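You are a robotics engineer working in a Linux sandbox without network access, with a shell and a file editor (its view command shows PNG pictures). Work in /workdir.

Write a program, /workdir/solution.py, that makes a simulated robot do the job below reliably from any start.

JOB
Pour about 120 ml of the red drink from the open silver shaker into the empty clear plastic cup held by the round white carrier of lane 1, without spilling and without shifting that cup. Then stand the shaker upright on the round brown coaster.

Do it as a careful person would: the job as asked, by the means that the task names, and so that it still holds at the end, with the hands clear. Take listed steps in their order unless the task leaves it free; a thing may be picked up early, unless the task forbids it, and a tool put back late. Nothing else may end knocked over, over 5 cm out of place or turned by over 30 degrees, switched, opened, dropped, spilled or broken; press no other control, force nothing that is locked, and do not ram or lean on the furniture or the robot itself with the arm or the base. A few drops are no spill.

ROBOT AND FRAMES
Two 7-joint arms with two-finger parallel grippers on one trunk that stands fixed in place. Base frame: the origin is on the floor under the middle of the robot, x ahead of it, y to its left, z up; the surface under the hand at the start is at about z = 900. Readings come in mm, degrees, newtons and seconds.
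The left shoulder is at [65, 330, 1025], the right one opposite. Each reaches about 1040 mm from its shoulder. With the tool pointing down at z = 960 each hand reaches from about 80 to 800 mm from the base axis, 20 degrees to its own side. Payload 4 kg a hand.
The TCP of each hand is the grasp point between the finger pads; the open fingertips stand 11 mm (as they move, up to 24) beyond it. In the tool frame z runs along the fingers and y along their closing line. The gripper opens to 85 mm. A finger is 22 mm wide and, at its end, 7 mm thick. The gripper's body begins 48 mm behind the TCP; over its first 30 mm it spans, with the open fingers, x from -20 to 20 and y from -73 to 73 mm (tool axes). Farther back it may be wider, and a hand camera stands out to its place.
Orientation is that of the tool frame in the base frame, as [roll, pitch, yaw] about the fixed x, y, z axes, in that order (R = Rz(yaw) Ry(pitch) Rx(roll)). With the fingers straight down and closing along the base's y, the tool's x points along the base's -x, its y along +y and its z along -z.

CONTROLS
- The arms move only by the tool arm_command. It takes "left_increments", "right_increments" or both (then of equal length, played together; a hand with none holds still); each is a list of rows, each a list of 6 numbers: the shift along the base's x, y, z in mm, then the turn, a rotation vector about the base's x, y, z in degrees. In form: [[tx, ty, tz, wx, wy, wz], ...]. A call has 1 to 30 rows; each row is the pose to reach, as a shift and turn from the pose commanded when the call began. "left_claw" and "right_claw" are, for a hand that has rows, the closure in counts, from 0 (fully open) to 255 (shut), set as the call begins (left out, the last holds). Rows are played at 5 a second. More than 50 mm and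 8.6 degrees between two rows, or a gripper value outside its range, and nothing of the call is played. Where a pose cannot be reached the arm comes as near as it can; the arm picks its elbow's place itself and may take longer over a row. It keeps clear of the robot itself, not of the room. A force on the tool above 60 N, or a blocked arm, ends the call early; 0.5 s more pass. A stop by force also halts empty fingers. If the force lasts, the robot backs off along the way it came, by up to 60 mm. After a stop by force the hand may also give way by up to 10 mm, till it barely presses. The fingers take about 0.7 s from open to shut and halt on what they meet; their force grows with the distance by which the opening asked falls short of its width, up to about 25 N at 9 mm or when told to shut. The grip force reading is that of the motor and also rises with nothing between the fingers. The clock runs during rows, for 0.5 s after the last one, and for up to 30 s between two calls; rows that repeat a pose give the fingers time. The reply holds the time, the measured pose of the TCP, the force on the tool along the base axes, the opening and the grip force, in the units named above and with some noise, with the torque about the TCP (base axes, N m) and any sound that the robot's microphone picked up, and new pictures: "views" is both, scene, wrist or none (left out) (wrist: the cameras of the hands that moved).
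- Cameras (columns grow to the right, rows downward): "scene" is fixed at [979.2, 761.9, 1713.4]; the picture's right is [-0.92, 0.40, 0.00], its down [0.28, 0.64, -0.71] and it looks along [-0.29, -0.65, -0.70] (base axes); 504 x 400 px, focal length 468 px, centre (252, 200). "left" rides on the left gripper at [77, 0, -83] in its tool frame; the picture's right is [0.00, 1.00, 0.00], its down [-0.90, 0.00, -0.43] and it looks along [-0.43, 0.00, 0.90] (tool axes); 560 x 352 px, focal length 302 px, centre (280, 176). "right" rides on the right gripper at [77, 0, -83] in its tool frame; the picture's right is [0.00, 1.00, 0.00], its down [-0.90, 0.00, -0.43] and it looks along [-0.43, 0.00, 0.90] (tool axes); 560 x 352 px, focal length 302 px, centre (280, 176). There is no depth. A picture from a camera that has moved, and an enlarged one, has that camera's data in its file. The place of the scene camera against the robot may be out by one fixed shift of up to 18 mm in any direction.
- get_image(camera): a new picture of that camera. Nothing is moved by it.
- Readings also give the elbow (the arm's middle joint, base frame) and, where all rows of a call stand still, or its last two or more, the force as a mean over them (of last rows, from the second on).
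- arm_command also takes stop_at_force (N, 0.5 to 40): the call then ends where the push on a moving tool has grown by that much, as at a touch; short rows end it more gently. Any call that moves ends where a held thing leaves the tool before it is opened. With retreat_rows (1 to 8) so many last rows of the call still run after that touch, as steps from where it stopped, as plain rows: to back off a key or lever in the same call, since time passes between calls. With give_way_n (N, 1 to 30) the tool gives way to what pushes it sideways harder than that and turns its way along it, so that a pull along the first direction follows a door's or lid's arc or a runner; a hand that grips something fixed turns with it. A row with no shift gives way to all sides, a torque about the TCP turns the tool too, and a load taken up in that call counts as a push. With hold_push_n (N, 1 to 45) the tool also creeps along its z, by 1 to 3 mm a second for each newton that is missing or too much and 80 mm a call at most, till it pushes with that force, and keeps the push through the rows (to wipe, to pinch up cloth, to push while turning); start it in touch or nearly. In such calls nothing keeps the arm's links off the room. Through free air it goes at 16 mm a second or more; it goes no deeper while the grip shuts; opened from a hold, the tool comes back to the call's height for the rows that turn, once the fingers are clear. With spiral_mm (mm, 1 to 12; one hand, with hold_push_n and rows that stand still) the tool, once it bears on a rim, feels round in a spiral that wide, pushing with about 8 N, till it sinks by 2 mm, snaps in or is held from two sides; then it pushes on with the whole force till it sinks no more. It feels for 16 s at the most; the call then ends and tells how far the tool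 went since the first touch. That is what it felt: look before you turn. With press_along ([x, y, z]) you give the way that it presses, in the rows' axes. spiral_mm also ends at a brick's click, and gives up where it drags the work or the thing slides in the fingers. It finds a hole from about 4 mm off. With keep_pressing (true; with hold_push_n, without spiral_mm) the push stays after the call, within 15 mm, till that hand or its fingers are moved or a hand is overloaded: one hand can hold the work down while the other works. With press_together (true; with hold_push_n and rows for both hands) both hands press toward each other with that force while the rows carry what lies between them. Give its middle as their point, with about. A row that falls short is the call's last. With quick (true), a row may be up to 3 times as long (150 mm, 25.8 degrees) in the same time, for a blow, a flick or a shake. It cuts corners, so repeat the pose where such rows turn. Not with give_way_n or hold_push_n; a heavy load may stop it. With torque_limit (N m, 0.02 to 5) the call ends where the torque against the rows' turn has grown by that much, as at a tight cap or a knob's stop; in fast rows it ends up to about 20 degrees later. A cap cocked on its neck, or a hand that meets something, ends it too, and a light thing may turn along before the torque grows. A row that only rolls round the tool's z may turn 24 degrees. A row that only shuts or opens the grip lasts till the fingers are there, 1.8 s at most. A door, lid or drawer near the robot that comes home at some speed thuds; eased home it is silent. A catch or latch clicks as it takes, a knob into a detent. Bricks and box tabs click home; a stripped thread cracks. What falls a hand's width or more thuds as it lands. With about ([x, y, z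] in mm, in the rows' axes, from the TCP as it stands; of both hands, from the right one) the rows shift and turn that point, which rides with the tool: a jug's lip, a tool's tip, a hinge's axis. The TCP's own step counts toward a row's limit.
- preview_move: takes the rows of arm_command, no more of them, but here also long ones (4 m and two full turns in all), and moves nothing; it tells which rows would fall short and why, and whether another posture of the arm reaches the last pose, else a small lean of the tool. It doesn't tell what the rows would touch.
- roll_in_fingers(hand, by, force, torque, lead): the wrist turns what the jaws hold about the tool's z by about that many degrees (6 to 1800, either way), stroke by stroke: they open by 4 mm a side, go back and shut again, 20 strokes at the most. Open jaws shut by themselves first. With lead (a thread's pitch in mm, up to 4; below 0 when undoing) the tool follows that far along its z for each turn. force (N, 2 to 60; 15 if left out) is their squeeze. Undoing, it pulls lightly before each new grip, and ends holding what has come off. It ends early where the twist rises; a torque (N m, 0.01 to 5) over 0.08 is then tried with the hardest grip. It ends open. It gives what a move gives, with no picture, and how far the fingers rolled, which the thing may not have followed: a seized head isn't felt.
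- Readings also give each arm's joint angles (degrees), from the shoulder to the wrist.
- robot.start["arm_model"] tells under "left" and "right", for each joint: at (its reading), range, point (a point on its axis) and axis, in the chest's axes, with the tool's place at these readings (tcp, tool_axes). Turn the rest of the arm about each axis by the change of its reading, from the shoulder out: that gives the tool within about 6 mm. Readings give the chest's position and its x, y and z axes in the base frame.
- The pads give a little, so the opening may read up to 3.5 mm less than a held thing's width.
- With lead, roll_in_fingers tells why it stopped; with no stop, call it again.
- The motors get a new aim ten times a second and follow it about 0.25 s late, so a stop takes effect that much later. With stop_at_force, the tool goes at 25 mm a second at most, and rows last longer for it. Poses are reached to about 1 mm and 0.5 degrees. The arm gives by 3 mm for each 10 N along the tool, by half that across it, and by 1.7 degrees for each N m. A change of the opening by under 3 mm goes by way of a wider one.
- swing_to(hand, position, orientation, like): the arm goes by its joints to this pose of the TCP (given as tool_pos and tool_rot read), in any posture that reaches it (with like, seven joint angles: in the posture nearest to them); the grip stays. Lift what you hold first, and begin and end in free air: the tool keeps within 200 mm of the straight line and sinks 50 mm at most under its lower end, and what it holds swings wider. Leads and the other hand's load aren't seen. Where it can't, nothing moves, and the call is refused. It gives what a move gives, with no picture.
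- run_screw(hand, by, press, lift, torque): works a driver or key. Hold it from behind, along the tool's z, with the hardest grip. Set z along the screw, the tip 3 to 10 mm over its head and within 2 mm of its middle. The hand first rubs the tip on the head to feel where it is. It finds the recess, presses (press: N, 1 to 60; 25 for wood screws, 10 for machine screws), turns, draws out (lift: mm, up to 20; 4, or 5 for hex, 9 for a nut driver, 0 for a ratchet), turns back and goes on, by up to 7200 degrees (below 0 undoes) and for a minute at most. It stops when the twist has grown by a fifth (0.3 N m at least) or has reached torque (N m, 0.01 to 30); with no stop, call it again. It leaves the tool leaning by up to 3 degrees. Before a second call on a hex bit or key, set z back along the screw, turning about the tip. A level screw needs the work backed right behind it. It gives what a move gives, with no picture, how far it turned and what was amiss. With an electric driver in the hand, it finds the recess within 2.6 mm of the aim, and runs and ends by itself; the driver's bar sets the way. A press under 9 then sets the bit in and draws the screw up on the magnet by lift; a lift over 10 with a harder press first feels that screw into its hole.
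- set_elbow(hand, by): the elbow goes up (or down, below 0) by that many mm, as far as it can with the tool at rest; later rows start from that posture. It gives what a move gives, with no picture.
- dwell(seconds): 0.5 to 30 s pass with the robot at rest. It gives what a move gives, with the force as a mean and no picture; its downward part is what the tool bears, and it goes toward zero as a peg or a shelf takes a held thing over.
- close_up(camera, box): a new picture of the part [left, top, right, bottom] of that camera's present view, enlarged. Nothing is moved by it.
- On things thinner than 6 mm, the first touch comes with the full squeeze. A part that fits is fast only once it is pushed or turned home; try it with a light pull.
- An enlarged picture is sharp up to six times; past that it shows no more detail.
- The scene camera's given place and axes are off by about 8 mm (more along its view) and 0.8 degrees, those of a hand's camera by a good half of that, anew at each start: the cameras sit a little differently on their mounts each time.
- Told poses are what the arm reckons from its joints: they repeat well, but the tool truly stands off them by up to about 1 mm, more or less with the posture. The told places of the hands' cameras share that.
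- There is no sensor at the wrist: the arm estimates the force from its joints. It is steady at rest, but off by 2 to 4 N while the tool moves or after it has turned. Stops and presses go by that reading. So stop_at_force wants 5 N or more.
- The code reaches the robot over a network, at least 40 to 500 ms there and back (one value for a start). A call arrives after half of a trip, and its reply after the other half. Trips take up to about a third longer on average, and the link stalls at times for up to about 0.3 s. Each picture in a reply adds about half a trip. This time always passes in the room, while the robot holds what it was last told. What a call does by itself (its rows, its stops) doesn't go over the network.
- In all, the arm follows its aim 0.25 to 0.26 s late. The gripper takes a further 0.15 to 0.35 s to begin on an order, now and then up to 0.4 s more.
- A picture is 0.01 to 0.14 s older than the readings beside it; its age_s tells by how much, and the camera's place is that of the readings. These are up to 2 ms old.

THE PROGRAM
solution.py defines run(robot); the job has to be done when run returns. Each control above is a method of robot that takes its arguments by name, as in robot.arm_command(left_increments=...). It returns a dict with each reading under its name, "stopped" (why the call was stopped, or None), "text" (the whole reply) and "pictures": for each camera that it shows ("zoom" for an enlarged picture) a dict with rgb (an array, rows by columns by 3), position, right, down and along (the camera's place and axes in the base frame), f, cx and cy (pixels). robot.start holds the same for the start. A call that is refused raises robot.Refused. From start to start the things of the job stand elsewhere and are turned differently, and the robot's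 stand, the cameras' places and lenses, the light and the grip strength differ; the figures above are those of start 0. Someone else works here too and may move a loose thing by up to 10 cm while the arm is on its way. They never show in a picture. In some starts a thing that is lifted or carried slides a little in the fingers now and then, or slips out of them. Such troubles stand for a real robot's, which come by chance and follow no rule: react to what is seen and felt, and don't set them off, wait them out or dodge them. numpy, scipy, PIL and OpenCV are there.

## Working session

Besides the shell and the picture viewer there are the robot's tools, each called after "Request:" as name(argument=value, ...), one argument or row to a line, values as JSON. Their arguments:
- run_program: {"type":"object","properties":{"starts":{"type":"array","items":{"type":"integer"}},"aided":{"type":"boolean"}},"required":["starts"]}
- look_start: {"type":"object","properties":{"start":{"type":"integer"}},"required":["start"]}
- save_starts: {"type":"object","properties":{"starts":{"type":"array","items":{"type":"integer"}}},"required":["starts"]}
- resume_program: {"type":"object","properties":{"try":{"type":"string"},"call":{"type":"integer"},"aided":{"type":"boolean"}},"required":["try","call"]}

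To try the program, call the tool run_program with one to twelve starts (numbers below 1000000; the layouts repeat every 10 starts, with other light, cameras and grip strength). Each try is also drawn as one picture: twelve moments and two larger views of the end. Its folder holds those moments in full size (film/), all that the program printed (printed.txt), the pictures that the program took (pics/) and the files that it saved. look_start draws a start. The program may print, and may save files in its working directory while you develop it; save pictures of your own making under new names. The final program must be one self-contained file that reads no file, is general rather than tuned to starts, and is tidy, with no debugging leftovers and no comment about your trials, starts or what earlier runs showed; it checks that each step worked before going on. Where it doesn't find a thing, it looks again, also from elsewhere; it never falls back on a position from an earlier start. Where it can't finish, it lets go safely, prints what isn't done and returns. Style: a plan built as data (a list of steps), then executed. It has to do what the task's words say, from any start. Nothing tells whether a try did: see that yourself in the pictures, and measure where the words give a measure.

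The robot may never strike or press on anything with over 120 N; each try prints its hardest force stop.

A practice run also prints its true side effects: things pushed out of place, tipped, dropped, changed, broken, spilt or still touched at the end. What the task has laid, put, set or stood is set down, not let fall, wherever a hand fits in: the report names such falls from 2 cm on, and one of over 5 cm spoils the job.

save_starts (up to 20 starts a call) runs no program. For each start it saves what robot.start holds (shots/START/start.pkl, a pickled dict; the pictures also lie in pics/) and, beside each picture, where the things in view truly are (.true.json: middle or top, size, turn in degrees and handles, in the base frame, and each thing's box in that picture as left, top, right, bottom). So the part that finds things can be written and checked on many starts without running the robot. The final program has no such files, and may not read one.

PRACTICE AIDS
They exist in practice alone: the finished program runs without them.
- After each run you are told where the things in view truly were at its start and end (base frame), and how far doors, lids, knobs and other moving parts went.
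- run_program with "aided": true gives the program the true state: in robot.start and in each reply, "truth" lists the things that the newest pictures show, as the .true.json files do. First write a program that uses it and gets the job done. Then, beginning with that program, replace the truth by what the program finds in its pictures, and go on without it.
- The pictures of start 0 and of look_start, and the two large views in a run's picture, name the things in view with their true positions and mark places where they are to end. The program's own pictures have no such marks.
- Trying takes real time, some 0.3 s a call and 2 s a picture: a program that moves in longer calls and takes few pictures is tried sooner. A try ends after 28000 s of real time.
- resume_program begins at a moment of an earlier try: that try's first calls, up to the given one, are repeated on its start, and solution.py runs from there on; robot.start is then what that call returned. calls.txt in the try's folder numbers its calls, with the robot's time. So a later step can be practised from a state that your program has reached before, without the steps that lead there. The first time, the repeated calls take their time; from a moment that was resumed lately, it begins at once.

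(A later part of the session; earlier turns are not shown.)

View /workdir/pics/m_scene.png

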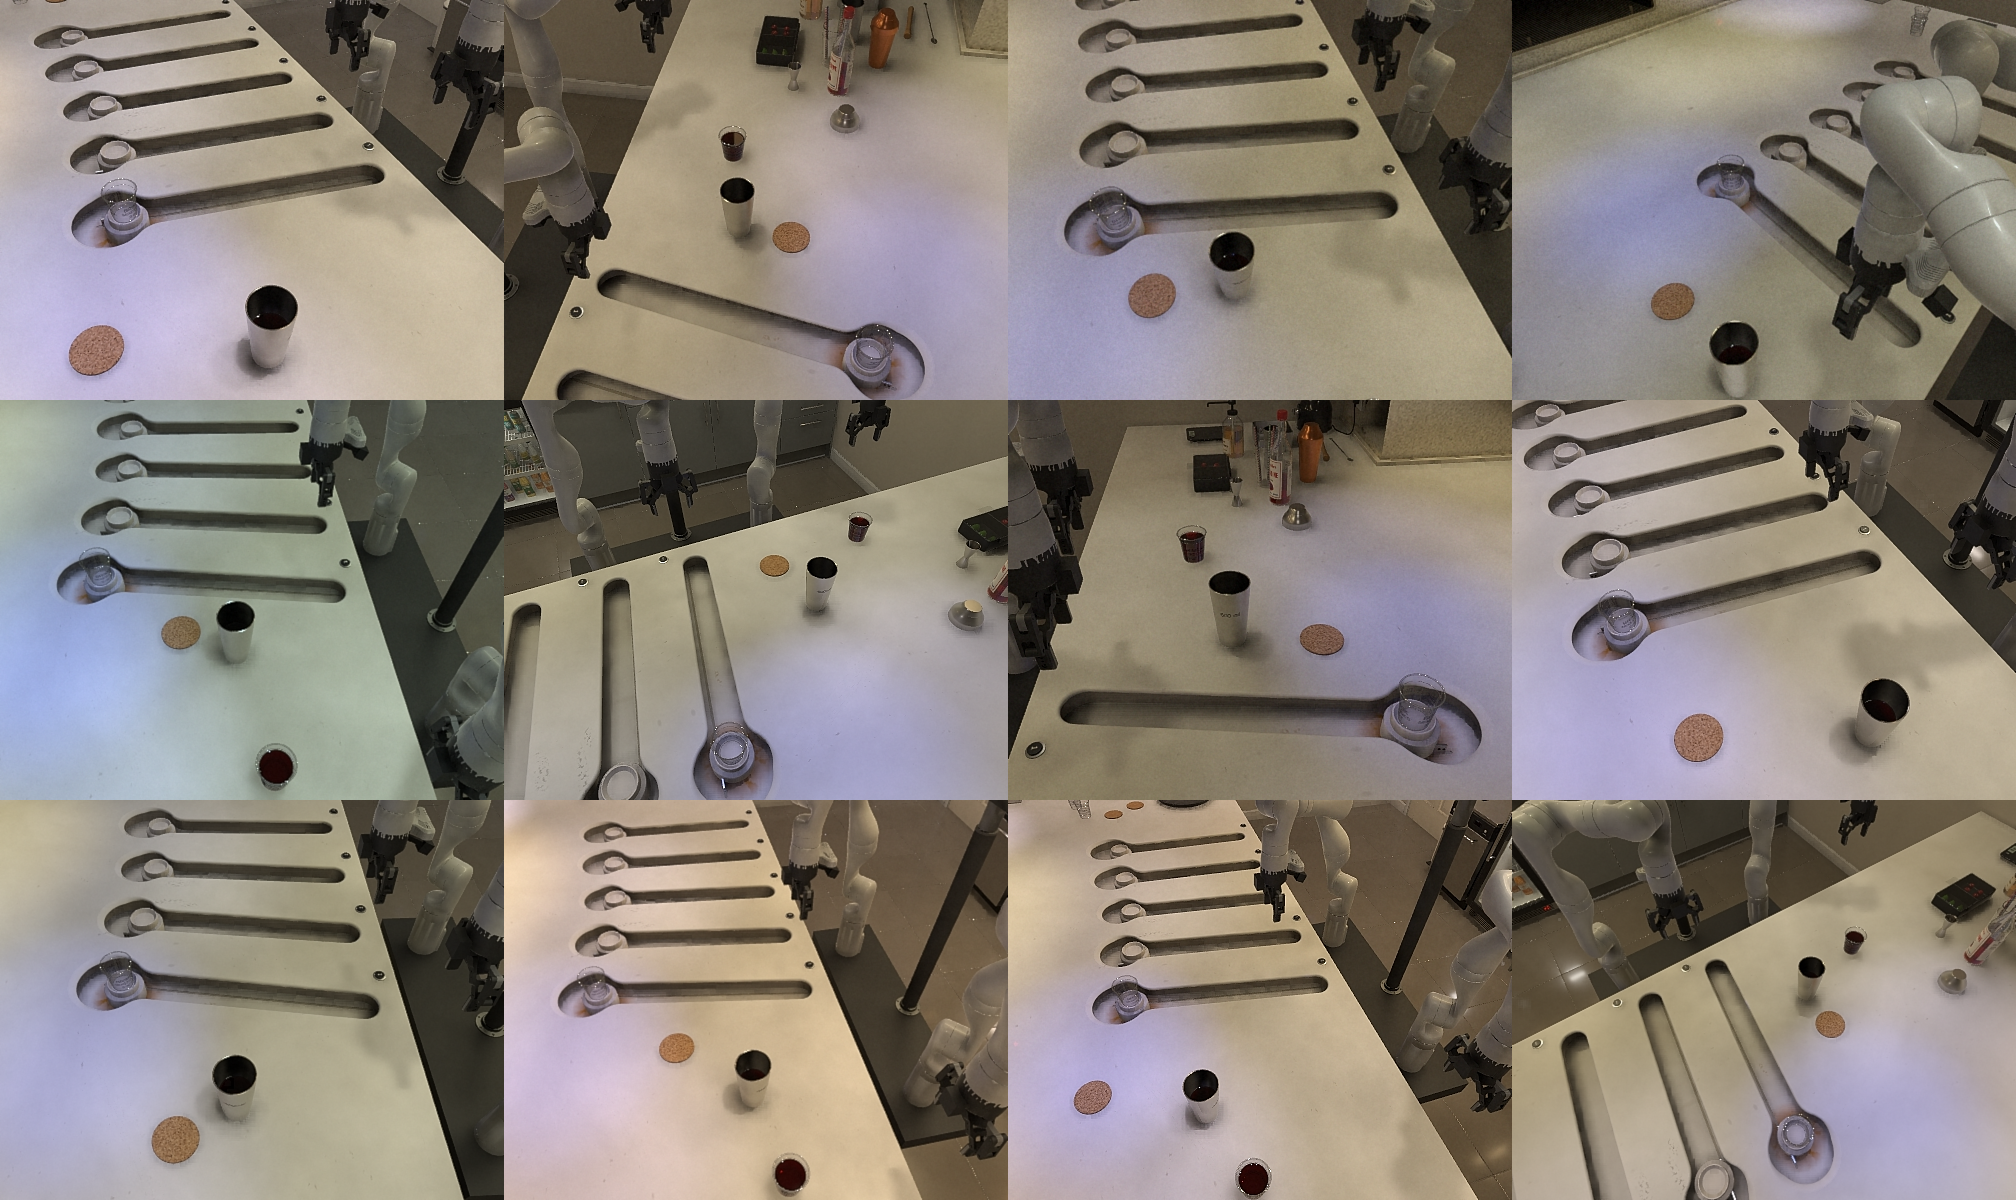

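View /workdir/pics/s0.png

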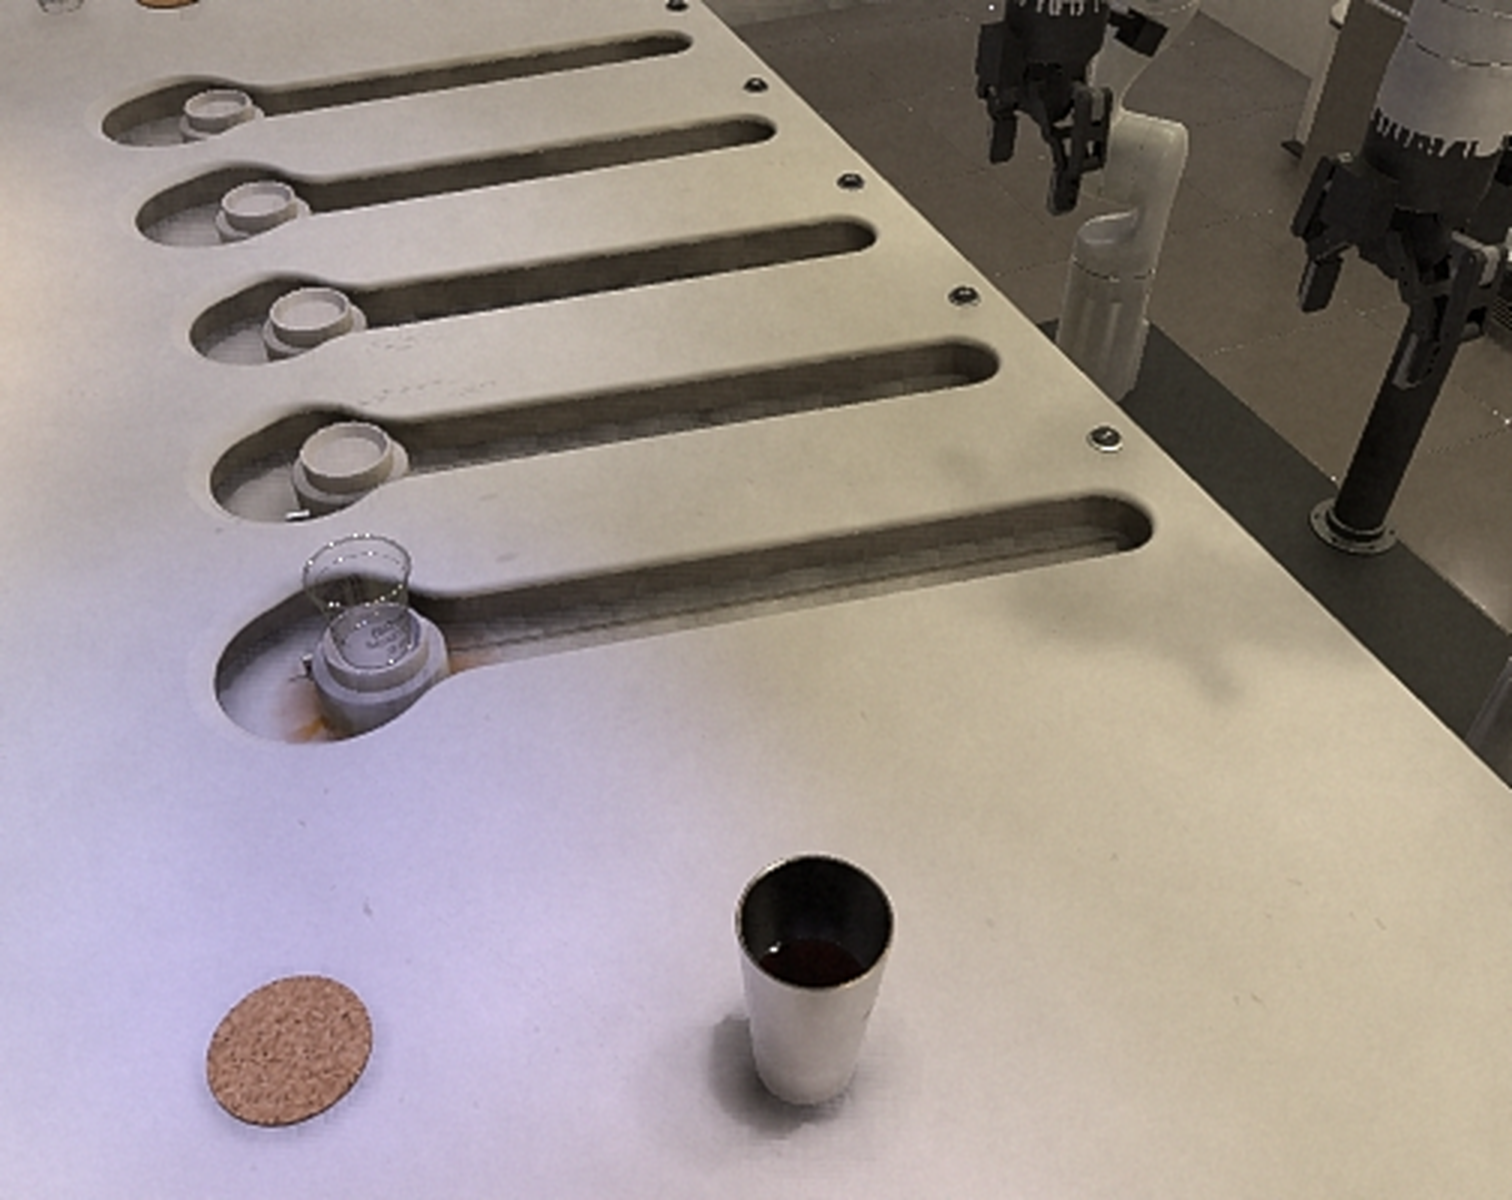

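```bash
mkdir -p /workdir/dev && cd /workdir/dev && cat > kin.py <<'EOF'
import numpy as np
from scipy.spatial.transform import Rotation as Rot

def rotvec(v):
    a=np.linalg.norm(v)
    if a<1e-12: return np.eye(3)
    x,y,z=np.asarray(v)/a
    K=np.array([[0,-z,y],[z,0,-x],[-y,x,0]])
    return np.eye(3)+np.sin(a)*K+(1-np.cos(a))*K@K

class ArmModel:
    def __init__(s, start, hand):
        m=start['arm_model'][hand]
        C=np.array(start['chest axes']).T; o=np.array(start['chest position'])
        s.at=np.array(m['at']); s.range=np.array(m['range'])
        s.point=np.array(m['point'])@C.T+o
        s.axis=np.array(m['axis'])@C.T; s.axis/=np.linalg.norm(s.axis,axis=1)[:,None]
        s.tcp=C@np.array(m['tcp'])+o
        s.R=Rot.from_matrix(C@np.array(m['tool_axes']).T).as_matrix()
    def fk(s,q):
        R=np.eye(3); t=np.zeros(3); P=[];A=[]
        for p,a,d in zip(s.point,s.axis,np.radians(q-s.at)):
            P.append(R@p+t);A.append(R@a)
            Q=rotvec(a*d); t=t+R@(p-Q@p); R=R@Q
        return R@s.tcp+t,R@s.R,np.array(P),np.array(A)
    def ik(s,p,R,q0,it=80):
        q=np.array(q0,float)
        for i in range(it):
            pp,RR,P,A=s.fk(q)
            e=np.r_[p-pp,300*Rot.from_matrix(R@RR.T).as_rotvec()]
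            if np.linalg.norm(e)<0.3: break
            J=np.vstack([np.cross(A,pp-P).T,300*A.T])
            dq=np.degrees(J.T@np.linalg.solve(J@J.T+400*np.eye(6),e))
            dq*=min(1,15/np.abs(dq).max())
            q=np.clip(q+dq,s.range[:,0]+2,s.range[:,1]-2)
        return q,np.linalg.norm(e)

def side(heading,pitch):
    h,p=np.radians([heading,pitch])
    z=np.array([np.cos(h)*np.cos(p),np.sin(h)*np.cos(p),-np.sin(p)])
    y=np.array([np.sin(h),-np.cos(h),0])
    return np.column_stack([np.cross(y,z),y,z])
EOF
python3 -c "
from kin import *
import pickle,json
np.set_printoptions(precision=0,suppress=True,linewidth=200)
for i in range(10):
    s=pickle.load(open(f'../shots/{i}/start.pkl','rb'))
    t={x['name']:np.array(x['centre']) for x in json.load(open(f'../shots/{i}/pics/000_scene.true.json'))['things']}
    m=ArmModel(s,'left')
    for n in ['steel shaker','coaster']:
        p=t[n].copy();p[2]=965
        h=np.degrees(np.arctan2(p[1]-330,p[0]-60))
        for pitch in (0,15):
            q,e=m.ik(p,side(h,pitch),[-h,40,0,100,0,-50,90])
            P=m.fk(q)[2]
            print(i,n[:7],p,round(np.hypot(p[1]-330,p[0]-60)),pitch,q,round(e,1),P[3])
"

```

```text
0 steel s [775. 391. 965.] 718 0 [-26.  60. -31. 113.   4. -77.  25.] 0.0 [ 383.  495. 1238.]
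0 steel s [775. 391. 965.] 718 15 [-26.  49. -32. 111.  -8. -52.  28.] 0.0 [ 338.  475. 1305.]
0 coaster [1067.  258.  965.] 1010 0 [ -4.  84. -36.  34.   8. -24.  29.] 0.1 [ 476.  367. 1074.]
0 coaster [1067.  258.  965.] 1010 15 [  3.  76.  -3.  30. -46.  -1.  49.] 0.2 [ 467.  312. 1129.]
1 steel s [587. 188. 965.] 546 0 [  -6.   62.  -27.  143.    7. -110.   26.] 10.2 [ 426.  373. 1228.]
1 steel s [587. 188. 965.] 546 15 [ -7.  42. -30. 143.  -6. -78.  20.] 4.7 [ 337.  369. 1340.]
1 coaster [730. 179. 965.] 687 0 [ -9.  59. -30. 119.   4. -82.  25.] 0.0 [ 414.  391. 1244.]
1 coaster [730. 179. 965.] 687 15 [ -9.  47. -32. 117.  -8. -56.  26.] 0.0 [ 360.  386. 1315.]
2 steel s [697. 113. 965.] 673 0 [ -3.  59. -30. 121.   5. -84.  25.] 0.0 [ 417.  354. 1246.]
2 steel s [697. 113. 965.] 673 15 [ -3.  46. -31. 120.  -7. -58.  25.] 0.0 [ 360.  354. 1319.]
2 coaster [874.  91. 965.] 848 0 [ -2.  67. -33.  85.   4. -56.  28.] 0.0 [ 445.  350. 1193.]
2 coaster [874.  91. 965.] 848 15 [ -1.  58. -32.  83. -13. -35.  36.] 0.1 [ 416.  343. 1249.]
3 steel s [492. 303. 965.] 433 0 [ -39.  124.  -84.  143.   33. -115.  126.] 168.7 [326. 562. 795.]
3 steel s [492. 303. 965.] 433 15 [ -21.   49.  -38.  143.  -10. -110.   23.] 221.0 [ 351.  449. 1305.]
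3 coaster [739. 269. 965.] 682 0 [-16.  59. -30. 120.   4. -83.  25.] 0.0 [ 402.  437. 1245.]
3 coaster [739. 269. 965.] 682 15 [-17.  47. -32. 118.  -8. -57.  26.] 0.0 [ 348.  424. 1317.]
4 steel s [581. 158. 965.] 549 0 [  -2.   61.  -27.  143.    7. -109.   26.] 5.4 [ 427.  351. 1230.]
4 steel s [581. 158. 965.] 549 15 [ -3.  42. -29. 143.  -6. -77.  20.] 0.1 [ 338.  353. 1340.]
4 coaster [718.  84. 965.] 702 0 [ -1.  59. -31. 116.   4. -79.  25.] 0.0 [ 421.  342. 1241.]
4 coaster [718.  84. 965.] 702 15 [ -1.  48. -32. 114.  -8. -54.  27.] 0.0 [ 369.  344. 1310.]
5 steel s [625. 271. 965.] 568 0 [ -15.   60.  -27.  140.    6. -105.   25.] 0.1 [ 409.  429. 1238.]
5 steel s [625. 271. 965.] 568 15 [-16.  42. -30. 139.  -6. -74.  20.] 0.1 [ 327.  413. 1339.]
5 coaster [425. 222. 965.] 381 0 [  12.  124. -106.  143.   63. -115.  172.] 248.4 [407. 268. 795.]
5 coaster [425. 222. 965.] 381 15 [   3.   50.  -22.  143.   -7. -115.   12.] 251.0 [ 379.  317. 1299.]
6 steel s [612. 184. 965.] 571 0 [  -6.   60.  -27.  140.    6. -104.   25.] 0.1 [ 419.  374. 1239.]
6 steel s [612. 184. 965.] 571 15 [ -7.  42. -30. 139.  -6. -73.  20.] 0.1 [ 337.  372. 1339.]
6 coaster [813. 157. 965.] 773 0 [ -7.  62. -32. 102.   4. -68.  26.] 0.0 [ 427.  384. 1223.]
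6 coaster [813. 157. 965.] 773 15 [ -7.  52. -32. 100. -10. -45.  31.] 0.1 [ 388.  378. 1284.]
7 steel s [573. 375. 965.] 515 0 [ -33.   69.  -37.  143.   12. -115.   40.] 44.2 [ 386.  548. 1178.]
7 steel s [573. 375. 965.] 515 15 [-29.  43. -34. 143.  -7. -84.  22.] 60.1 [ 306.  476. 1333.]
7 coaster [888. 223. 965.] 835 0 [-11.  66. -33.  88.   4. -58.  27.] 0.0 [ 434.  412. 1200.]
7 coaster [888. 223. 965.] 835 15 [-11.  57. -32.  87. -12. -37.  35.] 0.1 [ 404.  401. 1256.]
8 steel s [689. 297. 965.] 630 0 [-19.  58. -29. 129.   5. -92.  25.] 0.0 [ 396.  450. 1248.]
8 steel s [689. 297. 965.] 630 15 [-19.  44. -31. 128.  -7. -64.  23.] 0.0 [ 331.  432. 1330.]
8 coaster [819. 362. 965.] 760 0 [-23.  62. -32. 104.   4. -70.  26.] 0.0 [ 397.  480. 1227.]
8 coaster [819. 362. 965.] 760 15 [-23.  52. -32. 103.  -9. -47.  30.] 0.1 [ 359.  464. 1289.]
9 steel s [576. 326. 965.] 516 0 [ -27.   69.  -36.  143.   11. -115.   39.] 43.5 [ 406.  511. 1182.]
9 steel s [576. 326. 965.] 516 15 [-24.  43. -33. 143.  -7. -84.  22.] 58.2 [ 319.  452. 1333.]
9 coaster [760. 135. 965.] 727 0 [ -6.  60. -31. 111.   4. -75.  26.] 0.0 [ 421.  372. 1236.]
9 coaster [760. 135. 965.] 727 15 [ -6.  49. -32. 110.  -9. -51.  28.] 0.0 [ 374.  368. 1302.]
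```

```bash
cd /workdir/dev && cat > mot.py <<'EOF'
import pickle
def pose_of(r,hand):
    return np.array(r[hand+'_tool_pos'],float), Rot.from_euler('xyz',r[hand+'_tool_rot'],degrees=True).as_matrix()
CAM_AT=np.array([77,0,-83.]); CAM_R=np.array([[0,1,0],[-.9035,0,-.4286],[-.4286,0,.9035]]).T
def look_pose(eye,target):
    eye=np.array(eye,float); a=np.array(target,float)-eye; a/=np.linalg.norm(a)
    r=np.cross(a,[0,0,1.]); r/=np.linalg.norm(r); d=np.cross(a,r)
    R=Rot.from_matrix(np.column_stack([r,d,a])@CAM_R.T).as_matrix()
    return eye-R@CAM_AT,R
def swing(robot,hand,p,R,like=None):
    kw={} if like is None else {'like':[float(x) for x in like]}
    return robot.swing_to(hand=hand,position=[float(x) for x in p],orientation=Rot.from_matrix(R).as_euler('xyz',degrees=True).tolist(),**kw)
EOF
cat > e1.py <<'EOF'
def run(robot):
    s=robot.start
    print(s.get('truth'))
    L=ArmModel(s,'left');Rm=ArmModel(s,'right')
    T={t['name']:t for t in (s['truth']['things'] if isinstance(s['truth'],dict) else s['truth'])}
    cup=np.array(T['plastic cup']['centre']); sh=np.array(T['steel shaker']['centre'])
    print(robot.preview_move(left_increments=[[100,0,0,0,0,0],[900,0,0,0,0,0]]))
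    for n in ('plastic cup','steel shaker'):
        c=s['pictures']['scene']; d=np.array(T[n]['centre'])-c['position']
        u=c['cx']+c['f']*d@c['right']/(d@c['along']); v=c['cy']+c['f']*d@c['down']/(d@c['along'])
        r=robot.close_up(camera='scene',box=[int(u-50),int(v-45),int(u+50),int(v+45)])
        print(r['text'],{k:(v if k!='rgb' else v.shape) for k,v in r['pictures']['zoom'].items()}, list(r))
    p,R=look_pose(cup+[-200,-200,170],cup+[0,0,20])
    r=swing(robot,'right',p,R); print(r['text'])
    r=robot.get_image(camera='right'); print(r['text'], r['truth'])
    r=robot.close_up(camera='right',box=[200,96,360,256])
    p,R=look_pose([350,450,1350],[650,550,900])
    r=swing(robot,'left',p,R); print(r['left_joint angles'],r['clock'])
    robot.get_image(camera='left')
    p,R=look_pose(sh+[-130,30,330],sh)
    r=swing(robot,'left',p,R); print(r['left_joint angles'],r['clock'])
    robot.get_image(camera='left')
    r=robot.close_up(camera='left',box=[200,76,360,236])
    robot.get_image(camera='scene')
EOF
cat kin.py mot.py e1.py > ../solution.py
```

```text
(no output)
```

Request:
run_program(
  starts=[6],
  aided=true,
)

```text
start 6: the program ran to its end; ended at 19 s after 12 calls; force stops 0; side effects: none; picture: runs/002_start6/film.png
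truly, at the start (base frame, mm): steel shaker middle [612.0, 184.0, 979.0], turned -5.0 degrees; plastic cup middle [940.0, -74.0, 937.0], turned -28.0 degrees; coaster middle [813.0, 157.0, 903.0], turned -19.0 degrees; first lane key middle [245.0, -68.0, 904.0], slid to -0.0 (shut 0.0, open 3.0)
truly, at the end (base frame, mm): steel shaker middle [612.0, 184.0, 979.0], turned -5.0 degrees; plastic cup middle [940.0, -74.0, 937.0], turned -28.0 degrees; coaster middle [813.0, 157.0, 903.0], turned -19.0 degrees; second cup carrier middle [910.0, -325.0, 868.0], slid to 0.0 (shut 0.0, open 609.0); first cup carrier middle [940.0, -74.0, 868.0], slid to 0.0 (shut 0.0, open 641.0); cup of red drink middle [525.0, 533.0, 941.0], turned -70.0 degrees
truly, parts that move: first lane key slides from 0 (shut) to 3 (open) mm: -0 at the start, -0 to -0 on the way, -0 at the end; second cup carrier slides from 0 (shut) to 609 (open) mm: 0 at the start, 0 to 0 on the way, 0 at the end; first cup carrier slides from 0 (shut) to 641 (open) mm: 0 at the start, 0 to 0 on the way, 0 at the end
[245.0, -68.0, 904.0], 'handles': [[245.0, -68.0, 907.0]], 'moves': 'slides', 'axis': [0.0, 0.0, -1.0], 'now': -0.0, 'shut_open': [0.0, 3.0]}], 'pictures': {}}
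4.44 times; it has an f, cx and cy of its own {'position': array([ 593.9, -600.5, 1609.9]), 'right': array([ 0.9931, -0.1169,  0.    ]), 'down': array([-0.0718, -0.6102, -0.789 ]), 'along': array([ 0.0922,  0.7836, -0.6144]), 'f': 2052.7, 'cx': -419.1, 'cy': -240.0, 'age_s': 0.053, 'rgb': (400, 504, 3)} ['stopped', 'text', '4.44 times; it has an f, cx and cy of its own', 'truth', 'pictures']
4.44 times; it has an f, cx and cy of its own {'position': array([ 593.9, -600.5, 1609.9]), 'right': array([ 0.9931, -0.1169,  0.    ]), 'down': array([-0.0718, -0.6102, -0.789 ]), 'along': array([ 0.0922,  0.7836, -0.6144]), 'f': 2052.7, 'cx': 403.1, 'cy': 164.4, 'age_s': 0.029, 'rgb': (400, 504, 3)} ['stopped', 'text', '4.44 times; it has an f, cx and cy of its own', 'truth', 'pictures']
clock: 7.9
left_tool_pos: [328.8, 182.6, 1187.6]
left_tool_rot: [-180.0, 0.0, 180.0]
left_contact_force: [-0.3, 0.3, 0.0]
left_moment: [-0.04, -0.12, 0.04]
left_opening: 85.2
left_grasp_force: 0.1
left_joint angles: [25.3, -0.4, -3.2, 81.0, 0.0, 99.4, 151.6]
left_elbow: [59.0, 336.0, 1446.0]
right_tool_pos: [796.4, -217.7, 1026.3]
right_tool_rot: [175.5, -87.5, 49.5]
right_contact_force: [-6.2, -1.0, 1.8]
right_moment: [-0.01, 0.3, -0.7]
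right_opening: 85.2
right_grasp_force: 0.1
right_joint angles: [-9.4, 51.9, 3.8, 89.3, -117.0, 70.0, 144.5]
right_elbow: [386.0, -389.9, 1283.8]
chest position: [-0.1, -0.0, 1025.0]
chest axes: [[1.0, 0.0, 0.0], [0.0, 1.0, 0.0], [0.0, 0.0, 1.0]]
taken [{'name': 'steel shaker', 'centre': [612.0, 184.0, 979.0], 'size': [87.0, 85.0, 158.0], 'yaw': -5.0, 'tilt': 0, 'foot_top_z': [900.0, 1058.0]}, {'name': 'plastic cup', 'centre': [940.0, -74.0, 937.0], 'size': [77.0, 75.0, 82.0], 'yaw': -28.0, 'tilt': 0, 'foot_top_z': [895.0, 978.0]}, {'name': 'coaster', 'centre': [813.0, 157.0, 903.0], 'size': [100.0, 100.0, 6.0], 'yaw': -19.0, 'tilt': 0, 'foot_top_z': [900.0, 906.0]}, {'name': 'first cup carrier', 'centre': [940.0, -74.0, 868.0], 'moves': 'slides', 'axis': [-0.99, 0.16, 0.0], 'now': 0.0, 'shut_open': [0.0, 641.0]}, {'name': 'first lane key', 'centre': [245.0, -68.0, 904.0], 'handles': [[245.0, -68.0, 907.0]], 'moves': 'slides', 'axis': [0.0, 0.0, -1.0], 'now': -0.0, 'shut_open': [0.0, 3.0]}]
[-66.8, -34.8, -8.8, 119.8, -51.3, 52.0, 56.1] 14.5
[-41.6, -18.0, -39.3, 107.3, -30.6, 42.4, 26.3] 17.4
```

```bash
cd /workdir && ls runs runs/002_start6 runs/002_start6/pics; sed -n 2p runs/002_start6/printed.txt | cut -c1-900; cat runs/002_start6/calls.txt | cut -c1-150
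cat > dev/mont.py <<'EOF'
import sys
from PIL import Image
out,cols=sys.argv[1],int(sys.argv[2]); fs=sys.argv[3:]
sc=1
if fs[0].startswith('x'): sc=float(fs[0][1:]); fs=fs[1:]
ims=[Image.open(f).convert('RGB') for f in fs]
ims=[i.resize((int(i.width*sc),int(i.height*sc)),Image.LANCZOS) for i in ims]
w=max(i.width for i in ims);h=max(i.height for i in ims)
M=Image.new('RGB',(w*cols,h*((len(ims)+cols-1)//cols)))
for k,i in enumerate(ims): M.paste(i,(k%cols*w,k//cols*h))
M.save(out)
EOF
python3 dev/mont.py pics/a1.png 3 $(ls runs/002_start6/pics/*.png | grep -v 000_)
```

```text
runs:
002_start6

runs/002_start6:
calls.txt
film
film.png
pics
printed.txt
solution.py

runs/002_start6/pics:
000_left.json
000_left.png
000_right.json
000_right.png
000_scene.json
000_scene.png
002_zoom.json
002_zoom.png
003_zoom.json
003_zoom.png
006_right.json
006_right.png
007_zoom.json
007_zoom.png
010_left.json
010_left.png
012_left.json
012_left.png
013_zoom.json
013_zoom.png
014_scene.json
014_scene.png
{'stopped': None, 'text': 'left hand would fall short: row 2 (row 2: joint 6 at its end (1 is at the shoulder); short by 632.0 mm and 2.0 degrees; no clear posture reaches the last pose from here)', 'left hand would fall short': 'row 2 (row 2: joint 6 at its end (1 is at the shoulder); short by 632.0 mm and 2.0 degrees; no clear posture reaches the last pose from here)', 'truth': [{'name': 'steel shaker', 'centre': [612.0, 184.0, 979.0], 'size': [87.0, 85.0, 158.0], 'yaw': -5.0, 'tilt': 0, 'foot_top_z': [900.0, 1058.0]}, {'name': 'plastic cup', 'centre': [940.0, -74.0, 937.0], 'size': [77.0, 75.0, 82.0], 'yaw': -28.0, 'tilt': 0, 'foot_top_z': [895.0, 978.0]}, {'name': 'coaster', 'centre': [813.0, 157.0, 903.0], 'size': [100.0, 100.0, 6.0], 'yaw': -19.0, 'tilt': 0, 'foot_top_z': [900.0, 906.0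]}, {'name': 'first lane key', 'centre': [245.0, -68.0, 904.0], 'handles': [[245.0, -68.0, 907.0]]
1 0.2 s preview_move
2 0.5 s close_up
3 0.9 s close_up
4 7.9 s swing_to
5 8.2 s get_image
6 8.6 s close_up
7 14.5 s swing_to
8 14.8 s get_image
9 17.4 s swing_to
10 17.7 s get_image
11 18.1 s close_up
12 18.5 s get_image
```

View /workdir/pics/a1.png

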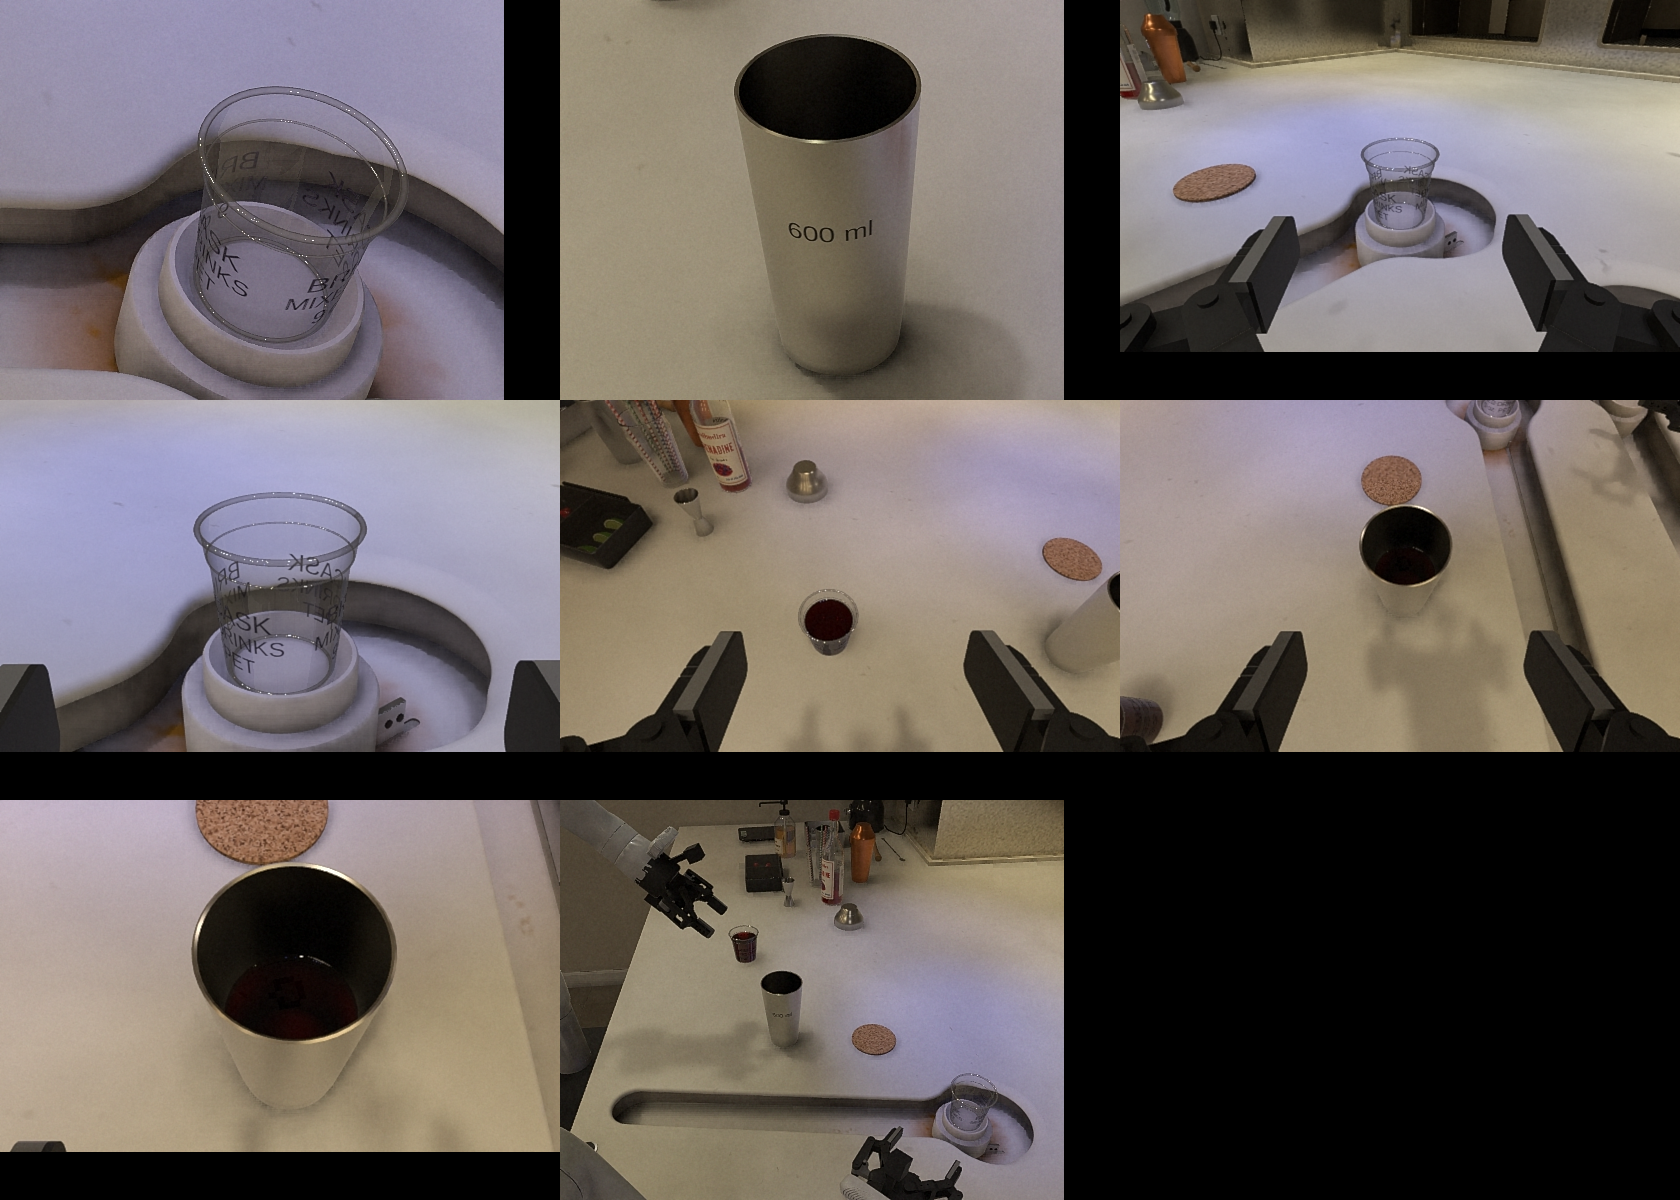

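```bash
cd /workdir/dev && cat > util.py <<'EOF'
import numpy as np, json, cv2, pickle
from PIL import Image
def load(path):
    c=json.load(open(path.replace('.png','.json')))
    c={k:(np.array(v,float) if isinstance(v,list) else v) for k,v in c.items()}
    c['rgb']=np.array(Image.open(path).convert('RGB')); return c
def proj(c,P):
    d=np.asarray(P,float)-c['position']; z=d@c['along']
    return np.stack([c['cx']+c['f']*(d@c['right'])/z,c['cy']+c['f']*(d@c['down'])/z],-1)
def ray(c,u,v):
    return c['along']+c['right']*(u-c['cx'])/c['f']+c['down']*(v-c['cy'])/c['f']
def onplane(c,u,v,z):
    d=ray(c,u,v); return c['position']+d*(z-c['position'][2])/d[2]
def circ(x,y,z,r,n=90):
    a=np.linspace(0,2*np.pi,n,endpoint=False); return np.c_[x+r*np.cos(a),y+r*np.sin(a),np.full(n,z)]
def draw(c,sets,k=3,crop=None,gain=1):
    im=cv2.resize(np.clip(c['rgb']*float(gain),0,255).astype('uint8'),None,fx=k,fy=k,interpolation=cv2.INTER_CUBIC)
    cols=[(0,255,0),(255,255,0),(0,255,255),(255,0,255),(255,128,0),(255,0,0)]
    for i,P in enumerate(sets):
        for u,v in proj(c,P): cv2.circle(im,(int(u*k),int(v*k)),1,cols[i%6],-1)
    if crop: im=im[crop[1]*k:crop[3]*k,crop[0]*k:crop[2]*k]
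    return im
EOF
python3 -c "
from util import *
c=load('../runs/002_start6/pics/007_zoom.png')
x,y=940,-74
a=draw(c,[circ(x,y,976.5,36,40),circ(x,y,966,33,40),circ(x,y,895,25,40),circ(x,y,905,38,40),circ(x,y,885,50,40)],k=4,crop=(170,80,390,352),gain=1.3)
c=load('../runs/002_start6/pics/003_zoom.png')
x,y=612,184
b=draw(c,[circ(x,y,1058,43,40),circ(x,y,900,30,40)],k=3,crop=(150,20,390,383),gain=1.3)
Image.fromarray(np.hstack([a,b[:a.shape[0]]])).save('../pics/a2.png')
c=load('../runs/002_start6/pics/010_left.png')
for n,(u,v) in dict(cap=(246,88),jig=(143,128),bottle=(175,82),tray1=(52,168),tray2=(92,125),straws=(112,78)).items(): print(n,onplane(c,u,v,900).round())
"

```

```text
cap [858. 699. 900.]
jig [676. 854. 900.]
bottle [828. 865. 900.]
tray1 [535. 959. 900.]
tray2 [651. 960. 900.]
straws [ 795. 1015.  900.]
```

View /workdir/pics/a2.png

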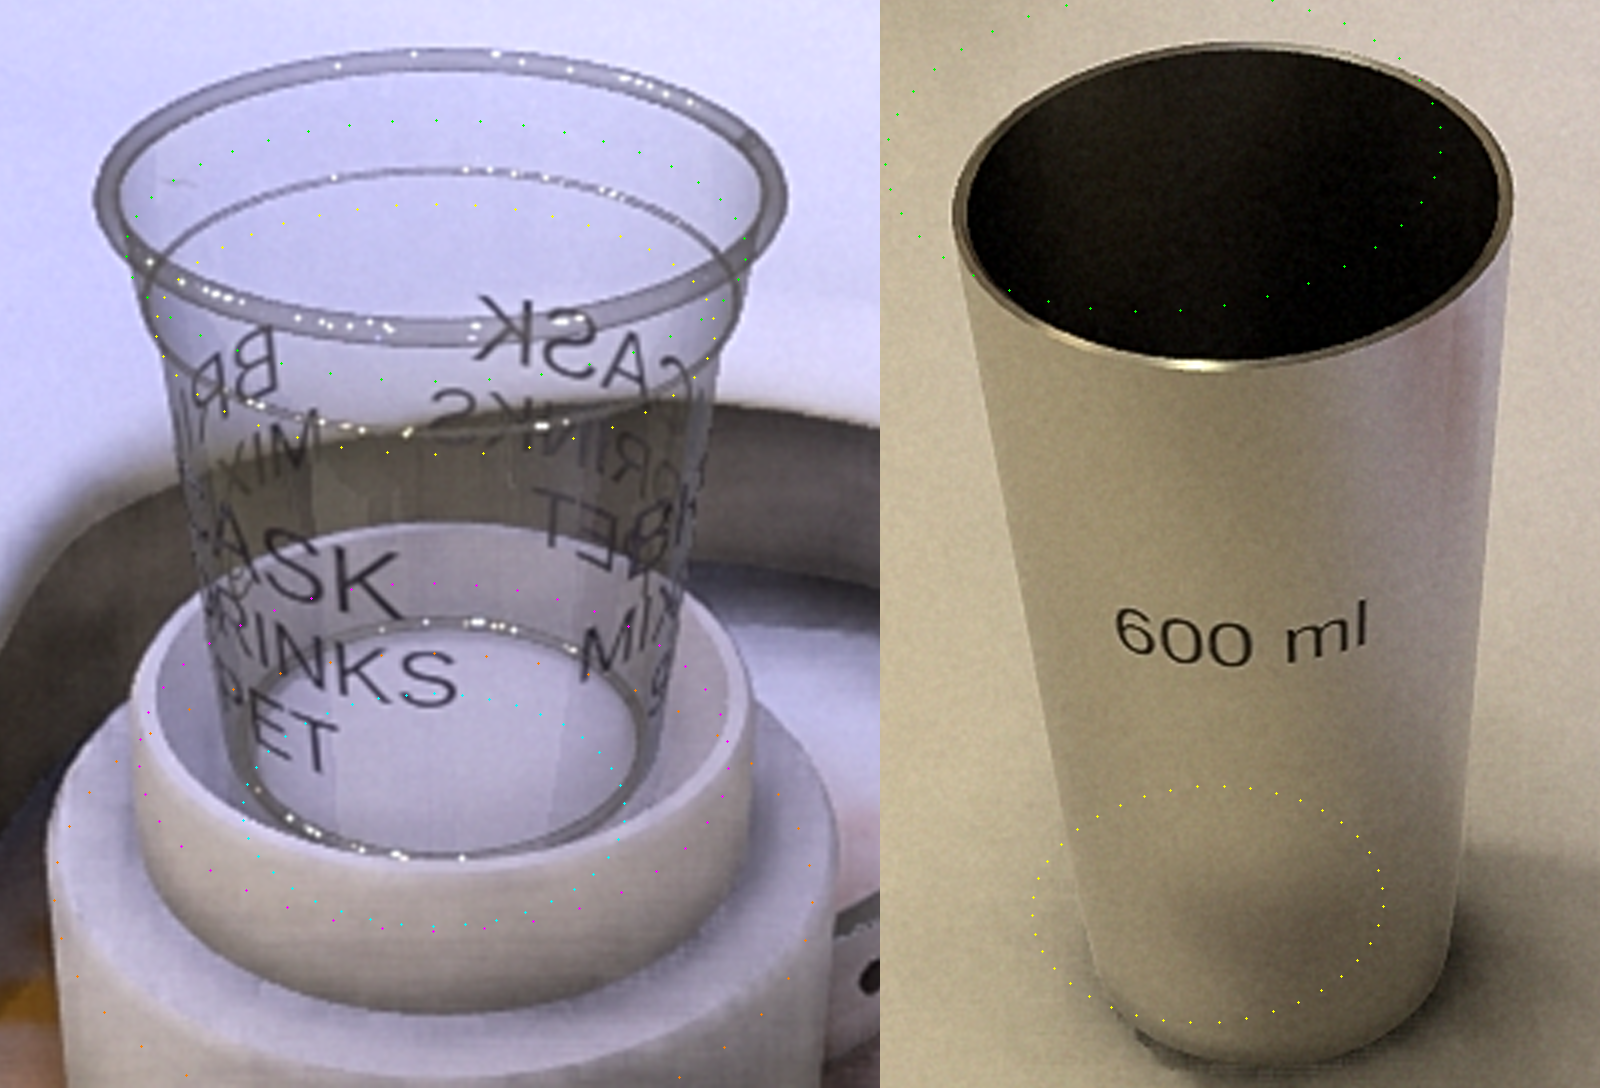

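```bash
cd /workdir/dev && python3 -c "
from util import *
from scipy.spatial.transform import Rotation as Rot
rows=[]
for i in range(20):
  s=pickle.load(open(f'../shots/{i}/start.pkl','rb'))
  for h in ('left','right'):
    c=s['pictures'][h]; R=Rot.from_euler('xyz',s[h+'_tool_rot'],degrees=True).as_matrix(); p=np.array(s[h+'_tool_pos'])
    if i<6: print(i,h,c['f'],c['rgb'].shape,(R.T@(c['position']-p)).round(1),(R.T@c['along']).round(3),(R.T@c['right']).round(3),s[h+'_opening'])
    if i in (0,4):
        pts=[[x,sg*y,z] for x in (-11,11) for sg in (-1,1) for y in (42.6,49.6) for z in (11,-26)]
        rows.append(draw(c,[np.array(pts)@R.T+p],k=3,crop=(40,215,520,352),gain=1.6))
Image.fromarray(np.vstack(rows[:3])).save('../pics/a3.png')
"

```

```text
0 left 301.9 (352, 560, 3) [ 77.4   0.9 -83.5] [-0.43  -0.001  0.903] [-0.     1.     0.001] 85.2
0 right 301.9 (352, 560, 3) [ 77.1  -0.3 -82.4] [-0.429 -0.     0.903] [-0.001  1.    -0.   ] 85.2
1 left 301.9 (352, 560, 3) [ 75.8   0.5 -80. ] [-0.431 -0.     0.902] [-0.  1.  0.] 85.3
1 right 301.9 (352, 560, 3) [ 77.   -0.2 -82.5] [-0.432 -0.     0.902] [0.001 1.    0.001] 85.3
2 left 301.9 (352, 560, 3) [ 77.5  -1.1 -83.5] [-0.43  -0.001  0.903] [-0.001  1.     0.001] 85.2
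2 right 301.9 (352, 560, 3) [ 76.6   0.  -82.2] [-0.429 -0.001  0.903] [-0.001  1.     0.001] 85.2
3 left 301.9 (352, 560, 3) [ 76.2   0.4 -83.5] [-0.43   0.001  0.903] [-0.001  1.    -0.001] 85.2
3 right 301.9 (352, 560, 3) [ 77.2  -0.1 -82.6] [-0.43   0.     0.903] [-0.002  1.    -0.001] 85.2
4 left 301.9 (352, 560, 3) [ 76.6  -1.1 -83.2] [-0.431  0.001  0.902] [-0.     1.    -0.001] 85.1
4 right 301.9 (352, 560, 3) [ 76.3   0.1 -81.7] [-0.43   0.     0.903] [ 0.  1. -0.] 85.1
5 left 301.9 (352, 560, 3) [ 77.8  -0.3 -83.3] [-0.431 -0.     0.903] [-0.001  1.    -0.   ] 85.1
5 right 301.9 (352, 560, 3) [ 76.4  -0.1 -82.4] [-0.431 -0.     0.902] [-0.001  1.    -0.   ] 85.1
```

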